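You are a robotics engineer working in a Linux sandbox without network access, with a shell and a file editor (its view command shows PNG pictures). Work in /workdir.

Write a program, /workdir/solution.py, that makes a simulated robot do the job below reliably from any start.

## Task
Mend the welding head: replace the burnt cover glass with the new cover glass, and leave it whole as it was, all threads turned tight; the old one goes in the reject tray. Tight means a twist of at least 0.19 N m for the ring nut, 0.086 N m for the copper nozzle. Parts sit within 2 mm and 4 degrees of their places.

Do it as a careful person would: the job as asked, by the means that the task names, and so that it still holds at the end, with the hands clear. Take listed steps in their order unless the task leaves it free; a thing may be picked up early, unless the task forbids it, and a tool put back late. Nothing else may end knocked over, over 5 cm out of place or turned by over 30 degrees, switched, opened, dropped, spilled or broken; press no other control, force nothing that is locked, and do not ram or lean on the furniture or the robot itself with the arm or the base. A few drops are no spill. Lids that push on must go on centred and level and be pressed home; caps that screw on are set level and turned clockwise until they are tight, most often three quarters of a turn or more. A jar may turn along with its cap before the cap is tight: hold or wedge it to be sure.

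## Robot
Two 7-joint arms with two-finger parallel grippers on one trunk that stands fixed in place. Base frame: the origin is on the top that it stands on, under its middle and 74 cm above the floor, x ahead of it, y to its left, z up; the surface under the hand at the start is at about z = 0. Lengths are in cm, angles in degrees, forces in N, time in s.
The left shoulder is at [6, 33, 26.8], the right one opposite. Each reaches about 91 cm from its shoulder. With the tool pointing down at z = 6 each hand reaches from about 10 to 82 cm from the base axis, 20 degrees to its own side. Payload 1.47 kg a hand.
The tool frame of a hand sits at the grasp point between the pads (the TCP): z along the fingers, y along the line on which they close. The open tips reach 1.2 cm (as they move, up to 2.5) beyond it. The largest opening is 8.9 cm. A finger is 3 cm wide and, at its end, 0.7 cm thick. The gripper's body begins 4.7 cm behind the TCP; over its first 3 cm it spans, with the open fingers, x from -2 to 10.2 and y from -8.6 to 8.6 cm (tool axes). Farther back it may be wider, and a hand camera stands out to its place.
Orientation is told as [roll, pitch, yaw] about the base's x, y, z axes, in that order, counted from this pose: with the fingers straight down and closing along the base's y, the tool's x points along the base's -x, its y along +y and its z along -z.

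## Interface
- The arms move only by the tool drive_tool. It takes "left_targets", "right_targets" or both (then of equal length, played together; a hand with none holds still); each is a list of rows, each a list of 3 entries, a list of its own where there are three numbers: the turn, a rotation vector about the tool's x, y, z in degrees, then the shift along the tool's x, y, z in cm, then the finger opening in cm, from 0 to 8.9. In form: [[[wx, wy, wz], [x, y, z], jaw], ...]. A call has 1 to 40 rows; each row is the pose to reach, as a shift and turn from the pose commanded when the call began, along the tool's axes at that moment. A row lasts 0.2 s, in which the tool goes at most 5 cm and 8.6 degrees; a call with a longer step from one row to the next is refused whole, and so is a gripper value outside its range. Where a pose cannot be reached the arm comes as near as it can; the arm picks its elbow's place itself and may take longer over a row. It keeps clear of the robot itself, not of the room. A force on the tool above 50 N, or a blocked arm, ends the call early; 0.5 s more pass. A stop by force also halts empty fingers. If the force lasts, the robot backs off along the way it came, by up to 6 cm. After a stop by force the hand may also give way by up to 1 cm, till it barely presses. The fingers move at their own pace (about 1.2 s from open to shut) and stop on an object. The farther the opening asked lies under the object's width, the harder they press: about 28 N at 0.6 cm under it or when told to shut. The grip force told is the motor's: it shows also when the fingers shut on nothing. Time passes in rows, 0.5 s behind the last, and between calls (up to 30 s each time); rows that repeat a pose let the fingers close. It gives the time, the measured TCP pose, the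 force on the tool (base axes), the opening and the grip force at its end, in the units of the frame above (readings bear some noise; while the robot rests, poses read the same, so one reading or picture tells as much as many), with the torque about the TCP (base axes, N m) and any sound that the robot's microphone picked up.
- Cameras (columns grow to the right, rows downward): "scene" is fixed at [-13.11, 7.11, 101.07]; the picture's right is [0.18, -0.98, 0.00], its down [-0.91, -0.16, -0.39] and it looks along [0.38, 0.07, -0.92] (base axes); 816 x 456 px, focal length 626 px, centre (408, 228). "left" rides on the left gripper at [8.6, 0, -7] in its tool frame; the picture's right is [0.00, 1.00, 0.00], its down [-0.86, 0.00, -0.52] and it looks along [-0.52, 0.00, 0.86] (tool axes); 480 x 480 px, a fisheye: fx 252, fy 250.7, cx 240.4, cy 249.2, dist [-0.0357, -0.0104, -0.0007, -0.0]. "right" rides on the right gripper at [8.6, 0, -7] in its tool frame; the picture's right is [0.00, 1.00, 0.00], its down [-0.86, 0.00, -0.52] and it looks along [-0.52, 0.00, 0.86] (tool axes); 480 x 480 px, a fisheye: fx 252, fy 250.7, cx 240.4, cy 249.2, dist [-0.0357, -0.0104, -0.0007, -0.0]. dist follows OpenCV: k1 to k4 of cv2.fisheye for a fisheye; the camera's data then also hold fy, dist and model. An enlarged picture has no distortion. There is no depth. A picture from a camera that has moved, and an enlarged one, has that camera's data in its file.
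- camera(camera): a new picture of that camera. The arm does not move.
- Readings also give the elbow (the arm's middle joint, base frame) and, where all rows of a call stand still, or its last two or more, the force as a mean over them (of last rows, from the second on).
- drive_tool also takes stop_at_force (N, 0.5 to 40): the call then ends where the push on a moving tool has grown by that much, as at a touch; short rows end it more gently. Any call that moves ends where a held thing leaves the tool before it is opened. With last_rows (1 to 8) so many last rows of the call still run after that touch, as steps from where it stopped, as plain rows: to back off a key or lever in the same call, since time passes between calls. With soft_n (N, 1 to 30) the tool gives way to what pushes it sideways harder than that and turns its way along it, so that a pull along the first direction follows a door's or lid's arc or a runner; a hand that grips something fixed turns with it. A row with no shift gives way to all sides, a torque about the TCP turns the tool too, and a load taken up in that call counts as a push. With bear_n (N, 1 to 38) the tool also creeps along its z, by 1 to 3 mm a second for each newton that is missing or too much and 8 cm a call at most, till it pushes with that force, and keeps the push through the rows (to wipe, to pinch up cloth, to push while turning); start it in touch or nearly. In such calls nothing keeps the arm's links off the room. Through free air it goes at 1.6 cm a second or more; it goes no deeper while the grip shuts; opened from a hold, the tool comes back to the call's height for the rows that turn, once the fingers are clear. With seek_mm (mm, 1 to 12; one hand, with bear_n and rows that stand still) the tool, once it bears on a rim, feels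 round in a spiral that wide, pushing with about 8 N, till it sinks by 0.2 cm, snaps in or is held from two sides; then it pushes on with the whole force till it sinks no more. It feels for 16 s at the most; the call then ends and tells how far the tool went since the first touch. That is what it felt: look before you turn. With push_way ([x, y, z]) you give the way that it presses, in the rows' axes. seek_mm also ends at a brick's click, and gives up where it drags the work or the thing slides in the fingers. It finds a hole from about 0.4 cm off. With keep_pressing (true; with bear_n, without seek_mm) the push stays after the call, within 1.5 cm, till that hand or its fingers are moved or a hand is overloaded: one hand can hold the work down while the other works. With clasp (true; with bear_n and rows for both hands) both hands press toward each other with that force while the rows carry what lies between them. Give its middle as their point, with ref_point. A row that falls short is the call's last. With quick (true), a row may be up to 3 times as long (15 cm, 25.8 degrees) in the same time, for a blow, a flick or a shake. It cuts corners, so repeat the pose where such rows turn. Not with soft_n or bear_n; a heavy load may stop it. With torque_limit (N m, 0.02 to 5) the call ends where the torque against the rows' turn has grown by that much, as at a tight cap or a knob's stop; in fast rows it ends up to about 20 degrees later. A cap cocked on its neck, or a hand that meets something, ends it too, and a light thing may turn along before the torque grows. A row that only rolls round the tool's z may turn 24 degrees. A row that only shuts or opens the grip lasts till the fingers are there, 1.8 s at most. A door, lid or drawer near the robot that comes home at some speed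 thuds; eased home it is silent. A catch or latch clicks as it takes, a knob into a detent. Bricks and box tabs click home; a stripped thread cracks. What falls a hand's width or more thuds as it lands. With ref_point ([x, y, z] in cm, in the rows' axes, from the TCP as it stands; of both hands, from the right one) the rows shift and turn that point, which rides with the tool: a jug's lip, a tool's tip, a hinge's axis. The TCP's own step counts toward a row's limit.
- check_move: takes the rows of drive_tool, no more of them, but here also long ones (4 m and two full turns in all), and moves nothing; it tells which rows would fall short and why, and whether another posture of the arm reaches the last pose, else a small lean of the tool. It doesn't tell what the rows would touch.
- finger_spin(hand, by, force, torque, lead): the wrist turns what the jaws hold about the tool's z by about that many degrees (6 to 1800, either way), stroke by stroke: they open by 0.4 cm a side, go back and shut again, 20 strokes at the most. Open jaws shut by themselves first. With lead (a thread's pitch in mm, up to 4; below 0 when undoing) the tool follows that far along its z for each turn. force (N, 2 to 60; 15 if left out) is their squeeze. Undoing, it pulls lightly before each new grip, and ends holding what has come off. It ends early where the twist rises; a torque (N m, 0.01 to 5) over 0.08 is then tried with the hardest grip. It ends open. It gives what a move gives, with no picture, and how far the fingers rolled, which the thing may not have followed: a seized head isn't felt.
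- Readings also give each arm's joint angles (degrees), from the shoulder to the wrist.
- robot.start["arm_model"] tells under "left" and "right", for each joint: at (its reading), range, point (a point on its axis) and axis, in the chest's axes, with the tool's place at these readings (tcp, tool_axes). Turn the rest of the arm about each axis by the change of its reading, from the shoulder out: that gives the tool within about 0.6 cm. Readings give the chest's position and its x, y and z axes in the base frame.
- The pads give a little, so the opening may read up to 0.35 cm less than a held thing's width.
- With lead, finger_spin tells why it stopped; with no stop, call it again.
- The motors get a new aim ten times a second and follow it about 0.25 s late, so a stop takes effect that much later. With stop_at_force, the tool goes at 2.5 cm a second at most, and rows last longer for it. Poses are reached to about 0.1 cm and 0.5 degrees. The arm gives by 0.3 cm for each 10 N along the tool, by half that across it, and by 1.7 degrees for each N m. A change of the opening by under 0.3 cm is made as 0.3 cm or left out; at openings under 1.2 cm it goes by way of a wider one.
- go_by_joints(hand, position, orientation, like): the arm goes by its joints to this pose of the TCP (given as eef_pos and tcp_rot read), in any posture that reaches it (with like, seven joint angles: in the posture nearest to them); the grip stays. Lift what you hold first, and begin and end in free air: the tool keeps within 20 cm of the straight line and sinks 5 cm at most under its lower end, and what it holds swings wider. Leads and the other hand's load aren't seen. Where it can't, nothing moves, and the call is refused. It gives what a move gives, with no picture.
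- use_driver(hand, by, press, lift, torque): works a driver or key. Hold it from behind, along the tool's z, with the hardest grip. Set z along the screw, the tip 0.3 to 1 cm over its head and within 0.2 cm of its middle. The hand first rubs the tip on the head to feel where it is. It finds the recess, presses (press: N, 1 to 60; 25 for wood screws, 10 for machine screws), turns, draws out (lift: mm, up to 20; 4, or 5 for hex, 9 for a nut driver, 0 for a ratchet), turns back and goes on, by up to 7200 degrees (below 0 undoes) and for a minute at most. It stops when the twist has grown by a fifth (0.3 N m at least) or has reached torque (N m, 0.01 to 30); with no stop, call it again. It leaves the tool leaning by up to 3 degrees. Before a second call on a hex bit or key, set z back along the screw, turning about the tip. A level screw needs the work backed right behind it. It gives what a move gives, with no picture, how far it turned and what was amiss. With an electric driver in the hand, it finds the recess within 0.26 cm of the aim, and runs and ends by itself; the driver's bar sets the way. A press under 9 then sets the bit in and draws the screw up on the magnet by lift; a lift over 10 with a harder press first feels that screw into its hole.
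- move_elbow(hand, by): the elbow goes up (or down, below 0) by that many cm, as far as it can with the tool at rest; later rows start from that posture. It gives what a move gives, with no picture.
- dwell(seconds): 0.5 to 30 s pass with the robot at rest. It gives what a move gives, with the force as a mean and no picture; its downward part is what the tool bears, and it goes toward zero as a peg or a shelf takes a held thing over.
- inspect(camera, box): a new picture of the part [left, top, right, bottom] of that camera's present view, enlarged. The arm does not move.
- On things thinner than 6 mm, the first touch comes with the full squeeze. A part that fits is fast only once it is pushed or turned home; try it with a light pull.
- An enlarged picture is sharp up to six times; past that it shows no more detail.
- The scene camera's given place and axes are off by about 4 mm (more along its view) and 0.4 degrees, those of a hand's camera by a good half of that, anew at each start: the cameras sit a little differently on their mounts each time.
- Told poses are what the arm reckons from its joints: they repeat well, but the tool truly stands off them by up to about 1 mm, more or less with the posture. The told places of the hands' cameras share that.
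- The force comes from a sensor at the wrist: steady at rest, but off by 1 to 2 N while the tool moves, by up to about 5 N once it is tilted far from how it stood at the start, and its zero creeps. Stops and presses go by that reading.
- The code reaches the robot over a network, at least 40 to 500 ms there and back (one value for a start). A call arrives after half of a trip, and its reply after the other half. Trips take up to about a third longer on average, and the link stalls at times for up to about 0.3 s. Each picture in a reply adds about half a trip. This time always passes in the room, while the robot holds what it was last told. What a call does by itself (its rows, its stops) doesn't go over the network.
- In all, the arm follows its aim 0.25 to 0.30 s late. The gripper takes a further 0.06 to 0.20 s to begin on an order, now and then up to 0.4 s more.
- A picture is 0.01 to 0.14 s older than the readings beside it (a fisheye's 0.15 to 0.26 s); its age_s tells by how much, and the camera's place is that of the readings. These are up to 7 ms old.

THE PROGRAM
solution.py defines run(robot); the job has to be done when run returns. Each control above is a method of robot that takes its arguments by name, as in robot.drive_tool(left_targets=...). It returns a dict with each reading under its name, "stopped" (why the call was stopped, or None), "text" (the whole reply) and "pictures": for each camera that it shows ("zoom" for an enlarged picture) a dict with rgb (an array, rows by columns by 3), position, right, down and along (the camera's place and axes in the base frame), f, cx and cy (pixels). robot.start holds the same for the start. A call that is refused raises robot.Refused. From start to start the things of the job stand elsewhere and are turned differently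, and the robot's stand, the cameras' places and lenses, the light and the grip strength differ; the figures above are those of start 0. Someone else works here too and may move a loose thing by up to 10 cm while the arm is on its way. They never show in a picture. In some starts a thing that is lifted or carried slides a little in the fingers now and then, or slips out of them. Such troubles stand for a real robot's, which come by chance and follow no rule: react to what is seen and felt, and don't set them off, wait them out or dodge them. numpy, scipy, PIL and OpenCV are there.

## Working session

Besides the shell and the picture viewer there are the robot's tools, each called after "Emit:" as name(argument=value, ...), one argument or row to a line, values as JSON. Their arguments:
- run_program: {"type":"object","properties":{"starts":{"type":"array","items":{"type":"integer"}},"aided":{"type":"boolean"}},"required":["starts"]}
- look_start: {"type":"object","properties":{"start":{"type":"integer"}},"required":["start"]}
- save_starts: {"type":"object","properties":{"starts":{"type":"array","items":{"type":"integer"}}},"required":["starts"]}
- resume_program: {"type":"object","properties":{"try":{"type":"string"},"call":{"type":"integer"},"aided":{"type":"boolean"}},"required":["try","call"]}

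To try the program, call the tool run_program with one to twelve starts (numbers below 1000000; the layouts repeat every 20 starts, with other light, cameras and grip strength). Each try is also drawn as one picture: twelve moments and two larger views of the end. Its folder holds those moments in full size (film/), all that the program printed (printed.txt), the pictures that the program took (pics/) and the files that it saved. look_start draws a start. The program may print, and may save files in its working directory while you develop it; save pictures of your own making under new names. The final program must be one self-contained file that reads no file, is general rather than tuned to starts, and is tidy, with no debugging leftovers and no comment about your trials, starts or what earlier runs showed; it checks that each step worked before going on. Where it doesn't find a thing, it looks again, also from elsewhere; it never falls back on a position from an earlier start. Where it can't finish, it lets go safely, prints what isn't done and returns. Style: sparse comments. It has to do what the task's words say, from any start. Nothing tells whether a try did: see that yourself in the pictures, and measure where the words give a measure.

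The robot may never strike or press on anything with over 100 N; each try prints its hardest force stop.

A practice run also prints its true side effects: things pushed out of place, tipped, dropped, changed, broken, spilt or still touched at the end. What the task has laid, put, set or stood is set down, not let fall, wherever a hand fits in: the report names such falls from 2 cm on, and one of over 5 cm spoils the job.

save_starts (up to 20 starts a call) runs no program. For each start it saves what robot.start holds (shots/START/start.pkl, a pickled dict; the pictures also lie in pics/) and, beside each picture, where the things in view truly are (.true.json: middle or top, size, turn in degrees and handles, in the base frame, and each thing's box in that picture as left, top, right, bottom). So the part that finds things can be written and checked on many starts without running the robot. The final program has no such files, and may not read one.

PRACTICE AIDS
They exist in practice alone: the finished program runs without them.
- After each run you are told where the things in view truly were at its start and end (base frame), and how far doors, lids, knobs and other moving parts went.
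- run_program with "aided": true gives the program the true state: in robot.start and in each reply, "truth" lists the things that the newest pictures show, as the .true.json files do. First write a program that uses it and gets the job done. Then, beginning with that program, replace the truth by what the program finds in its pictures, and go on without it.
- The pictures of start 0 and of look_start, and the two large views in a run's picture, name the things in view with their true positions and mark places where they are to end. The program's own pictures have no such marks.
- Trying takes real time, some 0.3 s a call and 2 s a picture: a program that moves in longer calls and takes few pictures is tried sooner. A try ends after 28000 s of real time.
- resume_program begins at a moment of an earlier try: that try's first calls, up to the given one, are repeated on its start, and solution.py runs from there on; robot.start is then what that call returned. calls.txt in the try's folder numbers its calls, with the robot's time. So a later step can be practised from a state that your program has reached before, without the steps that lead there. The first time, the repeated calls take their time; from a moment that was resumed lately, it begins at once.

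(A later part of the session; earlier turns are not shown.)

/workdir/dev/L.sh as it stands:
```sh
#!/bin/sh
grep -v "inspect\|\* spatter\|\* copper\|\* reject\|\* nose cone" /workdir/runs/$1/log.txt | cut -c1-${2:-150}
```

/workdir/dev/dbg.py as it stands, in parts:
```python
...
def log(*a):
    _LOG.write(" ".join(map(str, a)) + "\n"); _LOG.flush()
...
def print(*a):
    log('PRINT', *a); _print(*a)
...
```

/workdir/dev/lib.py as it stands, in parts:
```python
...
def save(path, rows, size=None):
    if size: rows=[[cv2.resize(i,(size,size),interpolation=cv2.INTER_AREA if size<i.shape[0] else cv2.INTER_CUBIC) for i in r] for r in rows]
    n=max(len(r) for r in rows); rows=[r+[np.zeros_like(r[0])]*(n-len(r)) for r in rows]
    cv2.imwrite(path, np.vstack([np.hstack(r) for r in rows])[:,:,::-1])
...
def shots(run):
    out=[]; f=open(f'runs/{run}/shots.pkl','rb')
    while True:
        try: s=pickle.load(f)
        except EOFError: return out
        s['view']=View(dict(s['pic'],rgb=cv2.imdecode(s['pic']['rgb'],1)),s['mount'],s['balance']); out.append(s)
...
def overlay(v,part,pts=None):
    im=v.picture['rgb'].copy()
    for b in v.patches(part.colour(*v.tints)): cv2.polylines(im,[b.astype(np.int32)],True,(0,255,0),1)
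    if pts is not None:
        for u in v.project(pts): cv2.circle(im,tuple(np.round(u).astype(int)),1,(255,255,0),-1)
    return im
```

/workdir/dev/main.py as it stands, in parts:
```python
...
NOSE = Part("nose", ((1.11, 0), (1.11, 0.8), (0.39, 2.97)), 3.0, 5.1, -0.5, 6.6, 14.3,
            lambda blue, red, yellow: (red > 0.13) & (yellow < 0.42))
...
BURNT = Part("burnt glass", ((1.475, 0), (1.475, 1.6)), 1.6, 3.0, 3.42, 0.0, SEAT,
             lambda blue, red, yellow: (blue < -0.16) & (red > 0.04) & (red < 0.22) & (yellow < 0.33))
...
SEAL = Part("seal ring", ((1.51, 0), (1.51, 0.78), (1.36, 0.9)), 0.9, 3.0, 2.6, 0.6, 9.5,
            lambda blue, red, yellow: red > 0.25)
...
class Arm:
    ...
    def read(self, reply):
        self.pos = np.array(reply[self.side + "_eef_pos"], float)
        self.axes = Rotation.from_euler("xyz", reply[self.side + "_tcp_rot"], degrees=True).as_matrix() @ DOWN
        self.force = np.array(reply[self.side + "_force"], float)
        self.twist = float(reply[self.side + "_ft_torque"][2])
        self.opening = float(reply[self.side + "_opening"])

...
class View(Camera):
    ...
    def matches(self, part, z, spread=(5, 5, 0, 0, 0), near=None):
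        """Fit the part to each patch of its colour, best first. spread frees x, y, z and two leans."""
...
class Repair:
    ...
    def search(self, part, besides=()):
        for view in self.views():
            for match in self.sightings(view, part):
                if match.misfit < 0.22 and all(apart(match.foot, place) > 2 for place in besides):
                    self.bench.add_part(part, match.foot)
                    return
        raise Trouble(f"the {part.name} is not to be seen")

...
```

Emit:
run_program(
  starts=[42,43,46,52,53,54,55,56,57,58,59,50],
  aided=true,
)

```text
start 42: the program ran to its end; ended at 279 s after 215 calls; force stops 0; side effects: none; picture: runs/024_start42/film.png
truly, at the start (base frame, cm): new cover glass middle [12.1, 0.9, 0.8], turned 85.0 degrees; nose cone middle [27.0, 25.0, 11.4], turned -90.0 degrees; spatter shield middle [27.0, 25.0, 13.9], turned -90.0 degrees; ring nut middle [27.0, 25.0, 9.0], turned -90.0 degrees; copper nozzle middle [27.0, 25.0, 15.8], turned -90.0 degrees; reject tray top [21.6, 7.5, 0.4], turned -84.0 degrees; leaflet middle [51.1, 30.2, 13.3], turned -71.0 degrees; reject tray middle [21.6, 7.5, 1.3], turned -84.0 degrees; bench bin middle [58.0, 67.0, 4.3], turned -90.0 degrees
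truly, at the end (base frame, cm): new cover glass middle [27.0, 25.0, 7.7], turned -95.0 degrees; nose cone middle [27.1, 25.0, 11.4], turned -90.0 degrees; spatter shield middle [27.1, 25.0, 13.9], turned -90.0 degrees; ring nut middle [27.0, 25.0, 9.0], turned -121.0 degrees; copper nozzle middle [27.1, 25.0, 15.8], turned -90.0 degrees; burnt cover glass middle [21.6, 7.4, 1.2], turned -91.0 degrees; reject tray top [21.6, 7.5, 0.4], turned -84.0 degrees; leaflet middle [51.1, 30.2, 13.3], turned -71.0 degrees; reject tray middle [21.6, 7.5, 1.3], turned -84.0 degrees
The cover glass is replaced and the ring nut is tight.
t 279.1 calls 215

start 43: the program ran to its end; ended at 366 s after 220 calls; force stops 0; side effects: none; picture: runs/024_start43/film.png
truly, at the start (base frame, cm): new cover glass middle [32.3, -8.3, 0.8], turned -50.0 degrees; nose cone middle [27.0, 10.0, 11.4], turned -90.0 degrees; spatter shield middle [27.0, 10.0, 13.9], turned -90.0 degrees; ring nut middle [27.0, 10.0, 9.0], turned -90.0 degrees; copper nozzle middle [27.0, 10.0, 15.8], turned -90.0 degrees; reject tray top [13.9, 3.6, 0.4], turned 126.0 degrees; leaflet middle [53.7, 14.1, 13.3], turned -103.0 degrees
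truly, at the end (base frame, cm): new cover glass middle [27.0, 10.0, 7.7], turned -75.0 degrees; nose cone middle [27.1, 10.0, 11.4], turned -92.0 degrees; spatter shield middle [27.1, 10.0, 13.9], turned -92.0 degrees; ring nut middle [27.0, 10.0, 9.0], turned -119.0 degrees; copper nozzle middle [27.1, 10.0, 15.8], turned -92.0 degrees; burnt cover glass middle [13.9, 3.4, 1.2], turned 119.0 degrees; reject tray top [14.0, 3.6, 0.4], turned 126.0 degrees; reject tray middle [14.0, 3.6, 1.3], turned 126.0 degrees; leaflet middle [53.7, 14.1, 13.3], turned -103.0 degrees
The cover glass is replaced and the ring nut is tight.
t 365.4 calls 220

start 46: the program ran to its end; ended at 384 s after 226 calls; force stops 0; side effects: none; picture: runs/024_start46/film.png
truly, at the start (base frame, cm): new cover glass middle [32.1, -13.7, 0.8], turned -53.0 degrees; nose cone middle [27.0, 10.0, 11.4], turned -90.0 degrees; spatter shield middle [27.0, 10.0, 13.9], turned -90.0 degrees; ring nut middle [27.0, 10.0, 9.0], turned -90.0 degrees; copper nozzle middle [27.0, 10.0, 15.8], turned -90.0 degrees; reject tray top [17.9, -12.1, 0.4], turned -80.0 degrees; leaflet middle [51.9, 5.0, 13.3], turned -100.0 degrees; reject tray middle [17.9, -12.1, 1.3], turned -80.0 degrees
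truly, at the end (base frame, cm): new cover glass middle [27.0, 10.0, 7.7], turned -59.0 degrees; nose cone middle [27.0, 9.9, 11.4], turned -92.0 degrees; spatter shield middle [27.0, 9.9, 13.9], turned -92.0 degrees; ring nut middle [27.0, 10.0, 9.0], turned -119.0 degrees; copper nozzle middle [27.0, 9.9, 15.8], turned -92.0 degrees; burnt cover glass middle [18.0, -12.2, 1.2], turned -92.0 degrees; reject tray top [17.9, -12.1, 0.4], turned -80.0 degrees; leaflet middle [51.9, 5.0, 13.3], turned -100.0 degrees; reject tray middle [17.9, -12.1, 1.3], turned -80.0 degrees
The cover glass is replaced and the ring nut is tight.
t 384.1 calls 226

start 52: the program ran to its end; ended at 346 s after 215 calls; force stops 0; side effects: none; picture: runs/024_start52/film.png
truly, at the start (base frame, cm): new cover glass middle [17.3, 15.8, 0.8], turned -164.0 degrees; nose cone middle [27.0, 25.0, 11.4], turned -90.0 degrees; spatter shield middle [27.0, 25.0, 13.9], turned -90.0 degrees; ring nut middle [27.0, 25.0, 9.0], turned -90.0 degrees; copper nozzle middle [27.0, 25.0, 15.8], turned -90.0 degrees; reject tray top [29.9, 3.6, 0.4], turned 62.0 degrees; leaflet middle [52.8, 21.3, 13.3], turned -79.0 degrees; reject tray middle [29.9, 3.6, 1.3], turned 62.0 degrees; bench bin middle [58.0, 67.0, 4.3], turned -90.0 degrees
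truly, at the end (base frame, cm): new cover glass middle [27.0, 25.0, 7.7], turned -164.0 degrees; nose cone middle [27.0, 25.0, 11.4], turned -91.0 degrees; spatter shield middle [27.0, 25.0, 13.9], turned -91.0 degrees; ring nut middle [27.0, 25.0, 9.0], turned -120.0 degrees; copper nozzle middle [27.0, 25.0, 15.8], turned -91.0 degrees; burnt cover glass middle [30.1, 3.4, 1.2], turned -105.0 degrees; reject tray top [29.9, 3.6, 0.4], turned 62.0 degrees; leaflet middle [52.8, 21.3, 13.3], turned -79.0 degrees; reject tray middle [29.9, 3.6, 1.3], turned 62.0 degrees
The cover glass is replaced and the ring nut is tight.
t 345.5 calls 215

start 53: the program ran to its end; ended at 238 s after 184 calls; force stops 0; side effects: none; picture: runs/024_start53/film.png
truly, at the start (base frame, cm): new cover glass middle [23.2, 10.2, 0.8], turned -129.0 degrees; nose cone middle [27.0, 20.0, 11.4], turned -90.0 degrees; spatter shield middle [27.0, 20.0, 13.9], turned -90.0 degrees; ring nut middle [27.0, 20.0, 9.0], turned -90.0 degrees; copper nozzle middle [27.0, 20.0, 15.8], turned -90.0 degrees; reject tray top [31.9, -1.4, 0.4], turned -116.0 degrees; leaflet middle [51.4, 11.7, 13.3], turned -85.0 degrees; reject tray middle [31.9, -1.4, 1.3], turned -116.0 degrees
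truly, at the end (base frame, cm): new cover glass middle [27.0, 20.0, 7.7], turned -160.0 degrees; gas ring middle [26.9, -13.9, 0.8], turned -98.0 degrees; seal ring middle [27.4, -19.2, 0.8], turned 95.0 degrees; nose cone middle [19.0, -2.0, 3.8], turned -61.0 degrees; spatter shield middle [19.0, -2.0, 6.3], turned -61.0 degrees; ring nut middle [19.0, -2.0, 2.3], turned -93.0 degrees; copper nozzle middle [19.0, -2.0, 8.1], turned -61.0 degrees; burnt cover glass middle [32.0, -1.4, 1.2], turned -121.0 degrees; reject tray top [31.9, -1.4, 0.4], turned -116.0 degrees; reject tray middle [31.9, -1.4, 1.3], turned -116.0 degrees; leaflet middle [51.4, 11.7, 13.3], turned -85.0 degrees
Trying again: the gas ring slipped out of the fingers
Stopped: the seal ring is not to be seen. Not done: put the rings back; screw the nose on tight
t 237.8 calls 184

start 54: the program ran to its end; ended at 269 s after 184 calls; force stops 1, the hardest at 50 N; side effects: none; picture: runs/024_start54/film.png
truly, at the start (base frame, cm): new cover glass middle [4.6, 10.3, 0.8], turned 76.0 degrees; nose cone middle [12.0, 20.0, 11.4], turned -90.0 degrees; spatter shield middle [12.0, 20.0, 13.9], turned -90.0 degrees; ring nut middle [12.0, 20.0, 9.0], turned -90.0 degrees; copper nozzle middle [12.0, 20.0, 15.8], turned -90.0 degrees; reject tray top [12.6, 0.5, 0.4], turned -90.0 degrees; leaflet middle [38.3, 17.9, 13.3], turned -94.0 degrees; bench bin middle [43.0, 62.0, 4.3], turned -90.0 degrees
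truly, at the end (base frame, cm): new cover glass middle [4.6, 10.3, 0.8], turned 76.0 degrees; gas ring middle [29.1, -13.9, 0.8], turned -151.0 degrees; seal ring middle [29.1, -13.9, 1.8], turned -154.0 degrees; nose cone middle [15.3, -11.8, 3.8], turned 86.0 degrees; spatter shield middle [15.3, -11.8, 6.3], turned 86.0 degrees; ring nut middle [15.3, -11.8, 2.3], turned 116.0 degrees; copper nozzle middle [15.3, -11.8, 8.1], turned 86.0 degrees; burnt cover glass middle [25.2, 11.4, 1.5], turned -2.0 degrees; reject tray top [12.6, 0.4, 0.4], turned -91.0 degrees; reject tray middle [12.6, 0.4, 1.3], turned -91.0 degrees; leaflet middle [38.3, 17.9, 13.3], turned -94.0 degrees
Trying again: the burnt glass slipped out of the fingers
Stopped: the burnt glass cannot be made out. Not done: put the burnt glass in the tray; fit the new glass; put the rings back; screw the nose on tight
t 269.2 calls 184

start 55: the program ran to its end; ended at 262 s after 212 calls; force stops 0; side effects: none; picture: runs/024_start55/film.png
truly, at the start (base frame, cm): new cover glass middle [15.2, -8.6, 0.8], turned -114.0 degrees; nose cone middle [27.0, 10.0, 11.4], turned -90.0 degrees; spatter shield middle [27.0, 10.0, 13.9], turned -90.0 degrees; ring nut middle [27.0, 10.0, 9.0], turned -90.0 degrees; copper nozzle middle [27.0, 10.0, 15.8], turned -90.0 degrees; reject tray top [30.2, -9.7, 0.4], turned 36.0 degrees; reject tray middle [30.2, -9.7, 1.3], turned 36.0 degrees; leaflet middle [56.7, 9.0, 13.3], turned -88.0 degrees
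truly, at the end (base frame, cm): new cover glass middle [27.0, 10.0, 7.7], turned -113.0 degrees; nose cone middle [27.0, 10.0, 11.4], turned -91.0 degrees; spatter shield middle [27.0, 10.0, 13.9], turned -91.0 degrees; ring nut middle [27.0, 10.0, 9.0], turned -118.0 degrees; copper nozzle middle [27.0, 10.0, 15.8], turned -91.0 degrees; burnt cover glass middle [30.4, -9.8, 1.2], turned -105.0 degrees; reject tray top [30.2, -9.7, 0.4], turned 36.0 degrees; reject tray middle [30.2, -9.7, 1.3], turned 36.0 degrees; leaflet middle [56.7, 9.0, 13.3], turned -88.0 degrees
The cover glass is replaced and the ring nut is tight.
t 261.9 calls 212

start 56: the program ran to its end; ended at 329 s after 214 calls; force stops 0; side effects: none; picture: runs/024_start56/film.png
truly, at the start (base frame, cm): new cover glass middle [16.0, -10.6, 0.8], turned 113.0 degrees; nose cone middle [32.0, 15.0, 11.4], turned -90.0 degrees; spatter shield middle [32.0, 15.0, 13.9], turned -90.0 degrees; ring nut middle [32.0, 15.0, 9.0], turned -90.0 degrees; copper nozzle middle [32.0, 15.0, 15.8], turned -90.0 degrees; reject tray top [37.0, -3.9, 0.4], turned -125.0 degrees; leaflet middle [58.8, 12.4, 13.3], turned -91.0 degrees; reject tray middle [37.0, -3.9, 1.3], turned -125.0 degrees
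truly, at the end (base frame, cm): new cover glass middle [32.0, 15.0, 7.7], turned 113.0 degrees; nose cone middle [32.0, 15.0, 11.4], turned -90.0 degrees; spatter shield middle [32.0, 15.0, 13.9], turned -90.0 degrees; ring nut middle [32.0, 15.0, 9.0], turned -125.0 degrees; copper nozzle middle [32.0, 15.0, 15.8], turned -90.0 degrees; burnt cover glass middle [37.3, -3.8, 1.2], turned -91.0 degrees; reject tray top [37.0, -3.9, 0.4], turned -125.0 degrees; leaflet middle [58.8, 12.4, 13.3], turned -91.0 degrees; reject tray middle [37.0, -3.9, 1.3], turned -125.0 degrees
The cover glass is replaced and the ring nut is tight.
t 329.2 calls 214

start 57: the program crashed; ended at 53 s after 116 calls; force stops 0; side effects: none; picture: runs/024_start57/film.png
truly, at the start (base frame, cm): new cover glass middle [18.1, 5.2, 0.8], turned -49.0 degrees; nose cone middle [22.0, 20.0, 11.4], turned -90.0 degrees; spatter shield middle [22.0, 20.0, 13.9], turned -90.0 degrees; ring nut middle [22.0, 20.0, 9.0], turned -90.0 degrees; copper nozzle middle [22.0, 20.0, 15.8], turned -90.0 degrees; reject tray top [24.4, -9.4, 0.4], turned 125.0 degrees; leaflet middle [44.4, 29.9, 13.3], turned -81.0 degrees; reject tray middle [24.4, -9.4, 1.3], turned 125.0 degrees
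truly, at the end (base frame, cm): new cover glass middle [18.1, 5.2, 0.8], turned -49.0 degrees; nose cone middle [22.0, 20.0, 11.4], turned -90.0 degrees; spatter shield middle [22.0, 20.0, 13.9], turned -90.0 degrees; ring nut middle [22.0, 20.0, 9.0], turned -90.0 degrees; copper nozzle middle [22.0, 20.0, 15.8], turned -90.0 degrees; reject tray top [24.4, -9.4, 0.4], turned 125.0 degrees; leaflet middle [44.4, 29.9, 13.3], turned -81.0 degrees; reject tray middle [24.4, -9.4, 1.3], turned 125.0 degrees
Stopped: the welding head is not to be seen. Not done: find the head, the tray and the new glass; take the nose off; take the rings out; put the burnt glass in the tray; fit the new glass; put the rings back; screw the nose on tight
Traceback (most recent call last):
  File "solution.py", line 878, in run
    step()
    ~~~~^^
  File "solution.py", line 931, in g
    out = f(self, *a, **k)
  File "solution.py", line 600, in survey
    self.find_head()
    ~~~~~~~~~~~~~~^^
  File "solution.py", line 931, in g
    out = f(self, *a, **k)
  File "solution.py", line 583, in find_head
    raise Trouble("the welding head is not to be seen")
<run_path>.Trouble: the welding head is not to be seen

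During handling of the above exception, another exception occurred:

Traceback (most recent call last):
  File "solution.py", line 966, in run
    _run(_Spy(robot)); print('t', _STATE['clock'], 'calls', _STATE['n'])
    ~~~~^^^^^^^^^^^^^
  File "solution.py", line 887, in run
    Repair(robot).run()
    ~~~~~~~~~~~~~~~~~^^
  File "solution.py", line 881, in run
    return self.let_go()
           ~~~~~~~~~~~^^
  File "solution.py", line 931, in g
    out = f(self, *a, **k)
  File "solution.py", line 865, in let_go
    self.release(max(self.arm.jaw, self.arm.opening + 1))
    ~~~~~~~~~~~~^^^^^^^^^^^^^^^^^^^^^^^^^^^^^^^^^^^^^^^^^
  File "solution.py", line 717, in release
    self.arm.set_jaw(jaw or self.held[0].width + 1.2)
    ~~~~~~~~~~~~~~~~^^^^^^^^^^^^^^^^^^^^^^^^^^^^^^^^^
  File "solution.py", line 189, in set_jaw
    self.play([self.aim])
    ~~~~~~~~~^^^^^^^^^^^^
  File "solution.py", line 156, in play
    reply = self.robot.drive_tool(**self.rows(part), **options)
  File "solution.py", line 916, in call
    r = getattr(s._r, name)(**kw); k = 'left' if 'left_targets' in kw else 'right'
Refused: 9.88 is not a number from 0 to 8.9

start 58: the program ran to its end; ended at 434 s after 267 calls; force stops 0; side effects: none; picture: runs/024_start58/film.png
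truly, at the start (base frame, cm): new cover glass middle [3.5, -7.9, 0.8], turned -82.0 degrees; nose cone middle [17.0, 20.0, 11.4], turned -90.0 degrees; spatter shield middle [17.0, 20.0, 13.9], turned -90.0 degrees; ring nut middle [17.0, 20.0, 9.0], turned -90.0 degrees; copper nozzle middle [17.0, 20.0, 15.8], turned -90.0 degrees; reject tray top [27.8, -10.0, 0.4], turned -79.0 degrees; leaflet middle [41.2, 27.1, 13.3], turned -80.0 degrees
truly, at the end (base frame, cm): new cover glass middle [17.0, 20.0, 7.7], turned -162.0 degrees; nose cone middle [17.0, 20.0, 11.4], turned -75.0 degrees; spatter shield middle [17.0, 20.0, 13.9], turned -75.0 degrees; ring nut middle [17.0, 20.0, 9.0], turned -104.0 degrees; copper nozzle middle [17.0, 20.0, 15.8], turned -75.0 degrees; burnt cover glass middle [27.7, -10.1, 1.2], turned -90.0 degrees; reject tray top [27.8, -10.0, 0.4], turned -79.0 degrees; leaflet middle [41.2, 27.1, 13.3], turned -80.0 degrees; reject tray middle [27.8, -10.0, 1.3], turned -79.0 degrees
The cover glass is replaced and the ring nut is tight.
t 434.3 calls 267

start 59: the program ran to its end; ended at 190 s after 175 calls; force stops 0; side effects: none; picture: runs/024_start59/film.png
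truly, at the start (base frame, cm): new cover glass middle [37.2, -2.9, 0.8], turned -74.0 degrees; nose cone middle [32.0, 20.0, 11.4], turned -90.0 degrees; spatter shield middle [32.0, 20.0, 13.9], turned -90.0 degrees; ring nut middle [32.0, 20.0, 9.0], turned -90.0 degrees; copper nozzle middle [32.0, 20.0, 15.8], turned -90.0 degrees; reject tray top [38.6, -13.3, 0.4], turned -97.0 degrees; leaflet middle [54.8, 23.2, 13.3], turned -100.0 degrees; reject tray middle [38.6, -13.3, 1.3], turned -97.0 degrees
truly, at the end (base frame, cm): new cover glass middle [37.2, -2.9, 0.8], turned -74.0 degrees; gas ring middle [32.0, 20.0, 8.7], turned -90.0 degrees; seal ring middle [32.0, 20.0, 9.7], turned -90.0 degrees; nose cone middle [27.0, 6.0, 3.8], turned -91.0 degrees; spatter shield middle [27.0, 6.0, 6.3], turned -91.0 degrees; ring nut middle [27.0, 6.0, 2.3], turned -124.0 degrees; copper nozzle middle [27.0, 6.0, 8.1], turned -91.0 degrees; burnt cover glass middle [32.0, 20.0, 7.7], turned -90.0 degrees; reject tray top [38.6, -13.3, 0.4], turned -97.0 degrees; leaflet middle [54.8, 23.2, 13.3], turned -100.0 degrees; reject tray middle [38.6, -13.3, 1.3], turned -97.0 degrees
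Stopped: the hand cannot get to [21. 18.]. Not done: take the rings out; put the burnt glass in the tray; fit the new glass; put the rings back; screw the nose on tight
t 190.2 calls 175

start 50: the program ran to its end; ended at 361 s after 214 calls; force stops 0; side effects: none; picture: runs/024_start50/film.png
truly, at the start (base frame, cm): new cover glass middle [29.9, -11.0, 0.8], turned -23.0 degrees; nose cone middle [22.0, 10.0, 11.4], turned -90.0 degrees; spatter shield middle [22.0, 10.0, 13.9], turned -90.0 degrees; ring nut middle [22.0, 10.0, 9.0], turned -90.0 degrees; copper nozzle middle [22.0, 10.0, 15.8], turned -90.0 degrees; reject tray top [13.7, -17.8, 0.4], turned -72.0 degrees; leaflet middle [48.5, 17.2, 13.3], turned -103.0 degrees
truly, at the end (base frame, cm): new cover glass middle [22.0, 10.0, 7.7], turned -17.0 degrees; nose cone middle [22.0, 10.1, 11.4], turned -91.0 degrees; spatter shield middle [22.0, 10.1, 13.9], turned -91.0 degrees; ring nut middle [22.0, 10.0, 9.0], turned -117.0 degrees; copper nozzle middle [22.0, 10.1, 15.8], turned -91.0 degrees; burnt cover glass middle [13.7, -17.6, 1.2], turned -91.0 degrees; reject tray top [13.7, -17.8, 0.4], turned -72.0 degrees; leaflet middle [48.5, 17.2, 13.3], turned -103.0 degrees; reject tray middle [13.7, -17.8, 1.3], turned -72.0 degrees
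The cover glass is replaced and the ring nut is tight.
t 360.8 calls 214
```

```bash
cd /workdir; F(){ grep -v "check:" | sed 's/rpy=\[[^,]*, [^,]*,/yaw=[/; s/ T=[-0-9.]*//; s/the force on the tool changed.*//; s/, lean \[0. 0.\]//g'; }; dev/L.sh 024_start53 190 | F | grep -B12 -A8 "PRINT Trying"; echo ======; dev/L.sh 024_start54 190 | F | grep -B10 -A60 "PRINT Trying" | grep -v "camera\|> hover" | cut -c1-160 | head -64
```

```text
> close_in (seal ring)
> hover ([ 27.   -13.98   1.6 ], 3.20, 9.00)
    [140] t=173.9 n=12 p=[26.97, -14.0, 8.95] yaw=[ 0.1] F=[0.1, -0.1, 0.0] o=4.15 g=0.2 
      sightings seal ring (Match([ 26.98 -13.94   1.6 ], misfit 0.017), Match([ 27.48 -13.94   0.6 ], misfit 0.145))
< close_in  = [ 26.98 -13.94   1.6 ]
> pick ((gas ring, seal ring), [ 26.98 -13.94   0.6 ])
    [142] t=175.3 n=2 p=[26.98, -13.95, 6.67] yaw=[ 0.1] F=[0.1, 0.2, 0.2] o=4.15 g=0.1 
    [143] t=177.4 n=7 p=[26.95, -13.97, 3.14] yaw=[ 0.1] F=[0.0, 0.0, -0.2] o=4.15 g=0.1 
    [144] t=179.1 n=1 p=[26.95, -13.95, 3.25] yaw=[ 0.1] F=[-0.2, 0.0, 0.1] o=3.01 g=16.6 
    [145] t=180.6 n=4 p=[26.99, -13.96, 9.02] yaw=[ 0.1] F=[0.1, 0.0, -0.2] o=2.01 g=0.1 stopped in row 4 (right hand): the held thing left the tool; the commanded pose is 
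        * gas ring [26.9, -13.9, 0.8] tilt 0 yaw -98.0
        * seal ring [27.4, -19.2, 0.8] tilt 180 yaw 95.0
PRINT Trying again: the gas ring slipped out of the fingers
> back_off (gas ring)
    [146] t=181.6 n=1 p=[26.99, -13.95, 9.03] yaw=[ 0.1] F=[0.2, 0.0, -0.2] o=4.19 g=0.1 
    [147] t=183.1 n=4 p=[26.94, -14.0, 14.91] yaw=[ 0.1] F=[-0.1, 0.0, -0.1] o=4.19 g=0.1 
> close_in (seal ring)
> hover ([ 26.98 -13.94   1.6 ], 3.20, 9.00)
    [149] t=184.4 n=3 p=[26.91, -13.98, 9.01] yaw=[ 0.1] F=[-0.1, 0.0, 0.0] o=4.19 g=0.1 
      sightings seal ring (Match([ 27.61 -17.16   0.6 ], misfit 1.476), Match([ 27.08 -16.86   1.6 ], misfit 1.536))
> search (seal ring, ())
======
    [129] t=177.3 n=1 p=[12.01, 19.98, 13.83] yaw=[ 14.8] F=[-0.1, 0.3, 0.0] o=4.16 g=0.0 
    [130] t=179.5 n=7 p=[11.93, 19.98, 10.3] yaw=[ 14.8] F=[-0.5, 0.1, 0.1] o=4.16 g=0.0 
    [131] t=181.5 n=1 p=[11.94, 19.98, 10.32] yaw=[ 14.8] F=[-0.4, 0.1, 0.3] o=2.88 g=17.8 
    [132] t=182.8 n=3 p=[11.98, 19.88, 15.08] yaw=[ 14.8] F=[-0.2, -0.1, -0.4] o=2.88 g=18.0 
        * burnt cover glass [12.0, 19.9, 12.5] tilt 0 yaw -91.0
> discard ()
        * burnt cover glass [12.1, 19.9, 12.4] tilt 0 yaw -91.0
    [134] t=187.6 n=23 p=[12.2, 6.91, 15.95] yaw=[ -114.3] F=[-0.3, 0.2, 0.2] o=2.48 g=0.1 heard: thud / stopped in row 18 (right hand): the held thing left the
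        * burnt cover glass [26.2, 11.4, 1.5] tilt 90 yaw -2.0
PRINT Trying again: the burnt glass slipped out of the fingers
> back_off (burnt glass)
    [135] t=188.9 n=1 p=[12.2, 6.92, 15.95] yaw=[ -114.4] F=[-0.1, 0.1, 0.0] o=4.16 g=0.1 
        * burnt cover glass [25.2, 11.4, 1.5] tilt 90 yaw -2.0
    [136] t=190.1 n=2 p=[12.2, 6.92, 15.95] yaw=[ -114.4] F=[-0.2, 0.1, 0.0] o=4.16 g=0.1 
> close_in (burnt glass)
    [138] t=194.6 n=18 p=[11.82, 19.93, 14.95] yaw=[ 14.8] F=[-0.3, 0.0, 0.0] o=4.16 g=0.0 
      sightings burnt glass ()
> search (burnt glass, ())
      sightings burnt glass (Match([24.95 20.12  0.  ], misfit 0.117), Match([ 28.21 -13.02   0.  ], misfit 0.128))
    [142] t=200.0 n=7 p=[24.97, 20.06, 8.05] yaw=[ 14.9] F=[-0.2, 0.1, 0.0] o=4.16 g=0.1 
      sightings burnt glass ()
> search (burnt glass, ())
      sightings burnt glass (Match([23.89 20.28  0.  ], misfit 0.074), Match([25.61 11.14  0.  ], misfit 0.160))
    [146] t=203.9 n=3 p=[23.9, 20.31, 8.08] yaw=[ 29.9] F=[0.0, 0.1, 0.0] o=4.16 g=0.0 
      sightings burnt glass ()
> search (burnt glass, ([24.95 20.12  0.  ], [23.89 20.28  0.  ]))
      sightings burnt glass (Match([23.92 20.54  0.  ], misfit 0.083), Match([23.88 20.51  0.  ], misfit 0.105))
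    [150] t=209.0 n=10 p=[13.7, 6.88, 8.08] yaw=[ 0.0] F=[-0.2, 0.1, 0.1] o=4.16 g=0.1 
      sightings burnt glass (Match([13.3   5.75  0.  ], misfit 0.900), Match([14.16  6.15  0.  ], misfit 0.980))
> search (burnt glass, ([24.95 20.12  0.  ], [23.89 20.28  0.  ]))
      sightings burnt glass (Match([ 27.99 -13.09   0.  ], misfit 0.103), Match([26.33 22.2   0.  ], misfit 0.201))
    [154] t=215.2 n=12 p=[27.95, -13.14, 8.1] yaw=[ -44.9] F=[0.1, -0.2, 0.1] o=4.16 g=0.1 
      sightings burnt glass ()
> search (burnt glass, ([24.95 20.12  0.  ], [23.89 20.28  0.  ]))
      sightings burnt glass (Match([ 27.98 -12.82   0.  ], misfit 0.232), Match([ 11.57 -17.08   0.  ], misfit 0.240))
    [158] t=219.4 n=9 p=[25.02, -0.03, 35.99] yaw=[ 0.0] F=[-0.3, -0.2, -0.2] o=4.16 g=0.0 
      sightings burnt glass (Match([ 9.01 -4.06  0.  ], misfit 0.073), Match([ 14.67 -14.39   0.  ], misfit 0.095))
    [161] t=229.4 n=22 p=[12.04, -3.31, 13.18] yaw=[ -171.1] F=[-0.2, 0.2, 0.1] o=4.16 g=0.1 
    [162] t=231.3 n=6 p=[9.0, -4.12, 8.12] yaw=[ 150.0] F=[-0.2, 0.3, 0.1] o=4.16 g=0.2 
      sightings burnt glass (Match([10.82 -4.44  0.  ], misfit 0.573), Match([10.84 -5.61  0.  ], misfit 0.630))
> search (burnt glass, ([24.95 20.12  0.  ], [23.89 20.28  0.  ]))
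      sightings burnt glass (Match([ 13.39 -16.28   0.  ], misfit 0.120), Match([ 13.4  -16.31   0.  ], misfit 0.133))
    [166] t=238.8 n=23 p=[12.03, -12.6, 14.87] yaw=[ -41.8] F=[-0.3, 0.0, -0.2] o=4.16 g=0.1 
    [167] t=241.9 n=12 p=[13.35, -16.16, 8.38] yaw=[ 30.4] F=[-1.8, 0.4, 5.8] o=4.36 g=1.4 
        * ring nut [15.4, -12.4, 2.5] tilt 6 yaw 122.0
    [168] t=243.0 n=2 p=[13.41, -16.31, 7.98] yaw=[ 29.9] F=[-1.0, -0.2, 3.6] o=4.4 g=0.9 
        * ring nut [15.5, -12.6, 2.7] tilt 11 yaw 122.0
      sightings burnt glass ()
> search (burnt glass, ([24.95 20.12  0.  ], [23.89 20.28  0.  ]))
      sightings burnt glass (Match([15.37 -0.54  0.4 ], misfit 0.333), Match([29.73 -5.85  0.  ], misfit 0.349))
    [172] t=247.8 n=11 p=[25.12, 0.09, 35.66] yaw=[ -0.2] F=[-0.1, -0.1, -0.2] o=4.16 g=0.0 
        * ring nut [15.3, -12.0, 2.3] tilt 0 yaw 122.0
    [173] t=248.9 n=2 p=[25.01, 0.0, 35.87] yaw=[ -0.2] F=[0.0, 0.0, -0.3] o=4.16 g=0.1 
      sightings burnt glass (Match([ 14.9  -14.35   0.  ], misfit 0.111), Match([ 14.84 -14.22   0.  ], misfit 0.137))
```

```bash
cd /workdir && cat > dev/t12.py <<'EOF'
exec(open('/workdir/dev/lib.py').read())
a=[s for s in shots('024_start57') if s['kind']=='close'][:4]
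b=[s for s in shots('024_start59') if s['kind']=='close'][-20:]
print([(s['call'],np.round(s['args'][0],1).tolist()) for s in b])
c=[s for s in shots('024_start53') if s['kind']=='wide'][-7:]
d=[s for s in shots('024_start54') if s['kind']=='close'][-8:]
b=[s for s in b if s['args'][0][2]>9 and s['args'][0][2]<11][:2]
save('dev/o.png',[[overlay(s['view'],NOSE) for s in a[:3]]+[overlay(s['view'],SEAL) for s in b],[overlay(s['view'],SEAL) for s in c[1:3]]+[overlay(s['view'],BURNT) for s in d[:3]]],300)
for s in a[:3]: print([(m.foot.round(2),round(m.misfit,3)) for m in s['view'].matches(NOSE,14.3)[:2]], s['balance'])
EOF
python3 dev/t12.py; dev/L.sh 024_start59 190 | grep -A6 "> close_in (seal" | head -12
```

```text
[(7, [31.7, 19.9, 15.8]), (10, [31.7, 19.9, 15.8]), (13, [31.7, 19.9, 15.8]), (22, [32.0, 20.0, 15.8]), (83, [27.0, 6.0, 8.1]), (87, [32.0, 20.0, 10.0])]
[(array([22.08, 19.82, 14.3 ]), np.float64(0.047))] [1.04375   1.        1.0121212]
[(array([22.28, 20.09, 14.3 ]), np.float64(0.036))] [1.04375   1.        1.0121212]
[(array([22.15, 19.72, 14.3 ]), np.float64(0.055))] [1.04375   1.        1.0121212]
> close_in (seal ring)
> hover ([32.   19.96  9.5 ], 11.10, 16.90)
    [86] t=134.8 n=6 p=[32.02, 20.02, 16.95] rpy=[-0.1, 0.0, -0.2] F=[0.0, 0.2, 0.1] T=-0.02 o=4.15 g=0.1 
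      sightings seal ring (Match([31.97 19.94  9.5 ], lean [0. 0.], misfit 0.021))
< close_in  = [31.97 19.94  9.5 ]
> pick ((gas ring, seal ring), [31.97 19.94  8.5 ])
    [88] t=136.9 n=1 p=[32.0, 20.0, 14.6] rpy=[0.0, 0.0, -0.2] F=[0.2, -0.3, -0.4] T=0.0 o=4.15 g=0.0 
```

View /workdir/dev/o.png

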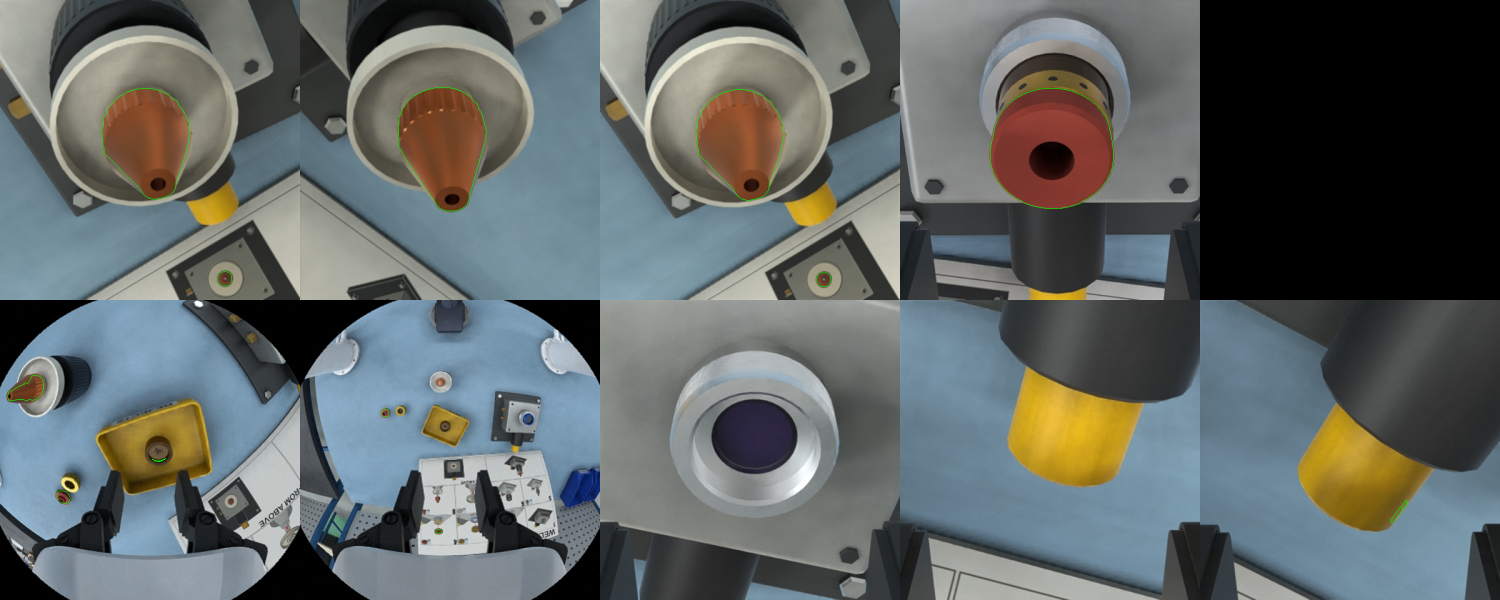

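```bash
cd /workdir && F(){ sed 's/rpy=\[[^,]*, [^,]*,/yaw=[/; s/ T=[-0-9.]*//; s/the force on the tool changed.*//; s/, lean \[0. 0.\]//g; s/right hand would fall short//'; }; dev/L.sh 024_start57 260 | F | sed -n '9,26p' | cut -c1-220; echo =====; dev/L.sh 024_start59 260 | F | grep -A16 "> pick ((gas" | cut -c1-230; python3 - <<'EOF'
import re,glob,numpy as np
for f in sorted(glob.glob('/workdir/runs/02[034]_*/log.txt')):
    prev=None; ev=[]
    for l in open(f):
        m=re.search(r'\[(\d+)\] t=([\d.]+).*p=\[([^\]]*)\].* o=([\d.]+) g=([\d.]+)',l)
        if m:
            n,t,o,g=int(m.group(1)),float(m.group(2)),float(m.group(4)),float(m.group(5))
            if prev and prev[1]>5 and g>5 and (abs(g-prev[1])>2.2 or abs(o-prev[0])>0.07): ev.append((n,prev,(o,g)))
            prev=(o,g)
    print(f.split('/')[3], ev[:5], re.findall(r'< in_hand  = (\[[^\]]*\])',open(f).read()) if '024' in f else '', re.findall(r'< touch_down  = (\S+)',open(f).read())[3:] if '024' in f else '')
EOF
```

```text
> sight_head ()
    [5] check: : row 3 (row 3: the arm would meet the other arm; short by 1.4 cm and 2.0 degrees; no clear posture reaches the last pose f
    [6] check: : row 3 (row 3: the arm would meet the other arm; short by 1.4 cm and 2.0 degrees; no clear posture reaches the last pose f
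    [7] check: : row 4 (row 4: the arm would meet the other arm; short by 1.7 cm and 0.0 degrees; no clear posture reaches the last pose f
    [8] check: : row 4 (row 4: the arm would meet the other arm; short by 3.5 cm and 0.0 degrees; no clear posture reaches the last pose f
    [10] t=14.5 n=7 p=[22.57, 17.18, 21.43] yaw=[ -30.0] F=[0.3, 0.4, 0.2] o=8.88 g=0.1 
    [13] t=16.5 n=5 p=[22.6, 17.14, 21.45] yaw=[ 55.1] F=[-0.3, 0.2, 0.0] o=8.88 g=0.0 
    [15] check: : row 1 (row 1: the arm would meet the other arm; short by 5.4 cm and 0.0 degrees; no clear posture reaches the last pose f
    [16] check: : row 1, 2 (row 1: the arm would meet the other arm; short by 1.1 cm and 19.0 degrees; no clear posture reaches the last po
    [17] check: : row 2, 3 (row 2: the arm would meet the other arm; short by 1.1 cm and 21.0 degrees; no clear posture reaches the last po
    [18] check: : row 5 (row 5: the arm would meet the other arm; short by 1.3 cm and 0.0 degrees; no clear posture reaches the last pose f
    [19] check: : row 5 (row 5: the arm would meet the other arm; short by 3.2 cm and 0.0 degrees; no clear posture reaches the last pose f
    [20] check: : row 1, 2, 3, 4, 5 (row 1: the arm would meet the other arm; short by 0.1 cm and 6.0 degrees; no clear posture reaches the
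    [21] check: : row 2, 3, 4, 5, 6 (row 2: the arm would meet the other arm; short by 0.2 cm and 11.0 degrees; no clear posture reaches th
    [22] check: : row 8 (row 8: the arm would meet the other arm; short by 3.1 cm and 0.0 degrees; no clear posture reaches the last pose f
    [23] check: : row 7, 8 (row 7: the arm would meet the other arm; short by 0.0 cm and 15.0 degrees; no clear posture reaches the last po
< sight_head  = False
    [25] t=19.8 n=8 p=[25.01, 0.03, 36.02] yaw=[ 0.1] F=[0.0, 0.2, 0.0] o=8.88 g=0.1 
=====
> pick ((gas ring, seal ring), [31.97 19.94  8.5 ])
    [88] t=136.9 n=1 p=[32.0, 20.0, 14.6] yaw=[ -0.2] F=[0.2, -0.3, -0.4] o=4.15 g=0.0 
    [89] t=139.2 n=7 p=[32.05, 19.95, 11.1] yaw=[ -0.2] F=[-0.1, 0.1, -0.1] o=4.15 g=0.0 
    [90] t=141.5 n=1 p=[32.05, 19.95, 11.13] yaw=[ -0.2] F=[0.0, 0.1, -0.1] o=3.0 g=16.3 
        * seal ring [32.0, 20.0, 9.7] tilt 0 yaw -90.0
    [91] t=143.3 n=4 p=[31.95, 19.95, 16.88] yaw=[ -0.2] F=[0.0, 0.0, -0.9] o=3.0 g=16.2 
        * gas ring [31.9, 20.0, 14.5] tilt 0 yaw -90.0
        * seal ring [31.9, 20.0, 15.4] tilt 0 yaw -90.0
> lay_aside ()
> hover ([21. 18.  0.], 3.20, 13)
    [92] check: : row 1, 2, 3, 4 (row 1: the arm would meet the other arm; short by 3.3 cm and 0.0 degrees; another posture of the arm reac
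    [93] check: : row 3 (row 3: the arm would meet the other arm; short by 0.8 cm and 0.0 degrees; another posture of the arm reaches the l
        * gas ring [31.9, 20.0, 14.4] tilt 0 yaw -90.0
    [94] check: : row 1, 2, 3 (row 1: the arm would meet the other arm; short by 3.0 cm and 0.0 degrees; another posture of the arm reaches
    [95] check: : row 3 (row 3: the arm would meet the other arm; short by 1.4 cm and 0.0 degrees; another posture of the arm reaches the l
    [96] check: : row 1, 2, 3, 4 (row 1: the arm would meet the other arm; short by 3.3 cm and 5.0 degrees; another posture of the arm reac
    [97] check: : row 1, 2, 3 (row 1: the arm would meet the other arm; short by 3.0 cm and 4.0 degrees; another posture of the arm reaches
020_start20 []  
020_start21 [(195, (5.17, 27.5), (5.08, 26.0))]  
020_start24 []  
020_start25 []  
020_start26 []  
020_start27 []  
020_start28 []  
020_start29 []  
020_start30 []  
020_start31 [(102, (3.01, 21.1), (2.97, 16.6))]  
020_start32 [(54, (5.11, 20.1), (5.11, 16.5)), (58, (5.11, 19.4), (5.09, 16.9)), (62, (5.11, 19.3), (5.11, 16.4)), (150, (5.11, 19.3), (5.11, 16.2)), (170, (5.11, 19.2), (5.09, 16.4))]  
020_start34 []  
023_start30 [(209, (2.96, 21.9), (2.92, 16.3))]  
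024_start42 [] ['[ 0.06 -0.   -0.19]', '[ 0.04 -0.   -0.15]', '[ 0.   -0.    0.05]'] ['-0.16', '-0.11', '-0.02']
024_start43 [] ['[ 0.19 -0.   -0.14]', '[ 0.09  0.   -0.17]', '[ 0.   -0.   -0.07]'] ['0.41', '0.23', '-0.04']
024_start46 [] ['[ 0.02 -0.   -0.2 ]', '[ 0.11  0.   -0.14]', '[-0.   -0.   -0.02]'] ['-0.17', '-0.20', '-0.08']
024_start50 [] ['[ 0.02  0.   -0.16]', '[ 0.1   0.   -0.11]', '[-0.    0.    0.05]'] ['0.53', '-0.09', '0.02']
024_start52 [] ['[ 0.1  -0.   -0.16]', '[ 0.18 -0.   -0.25]', '[-0.   -0.    0.03]'] ['0.41', '0.39', '-0.09']
024_start53 [] ['[ 0.06 -0.   -0.05]'] ['-0.02']
024_start54 [(180, (4.12, 8.1), (4.44, 13.6))] [] []
024_start55 [] ['[ 0.04 -0.   -0.05]', '[ 0.03 -0.   -0.08]', '[-0.   -0.    0.09]'] ['-0.07', '-0.10', '0.03']
024_start56 [] ['[ 0.12 -0.   -0.25]', '[ 0.14 -0.   -0.2 ]', '[-0.  0. -0.]'] ['-0.20', '-0.22', '-0.07']
024_start57 [] [] []
024_start58 [(155, (2.96, 21.1), (2.89, 17.1)), (251, (5.2, 27.3), (5.08, 26.2))] ['[ 0.11  0.   -0.05]', '[ 0.08  0.   -0.04]', '[-0.   -0.    0.02]'] ['0.36', '-0.13', '-0.08']
024_start59 [] [] []
```

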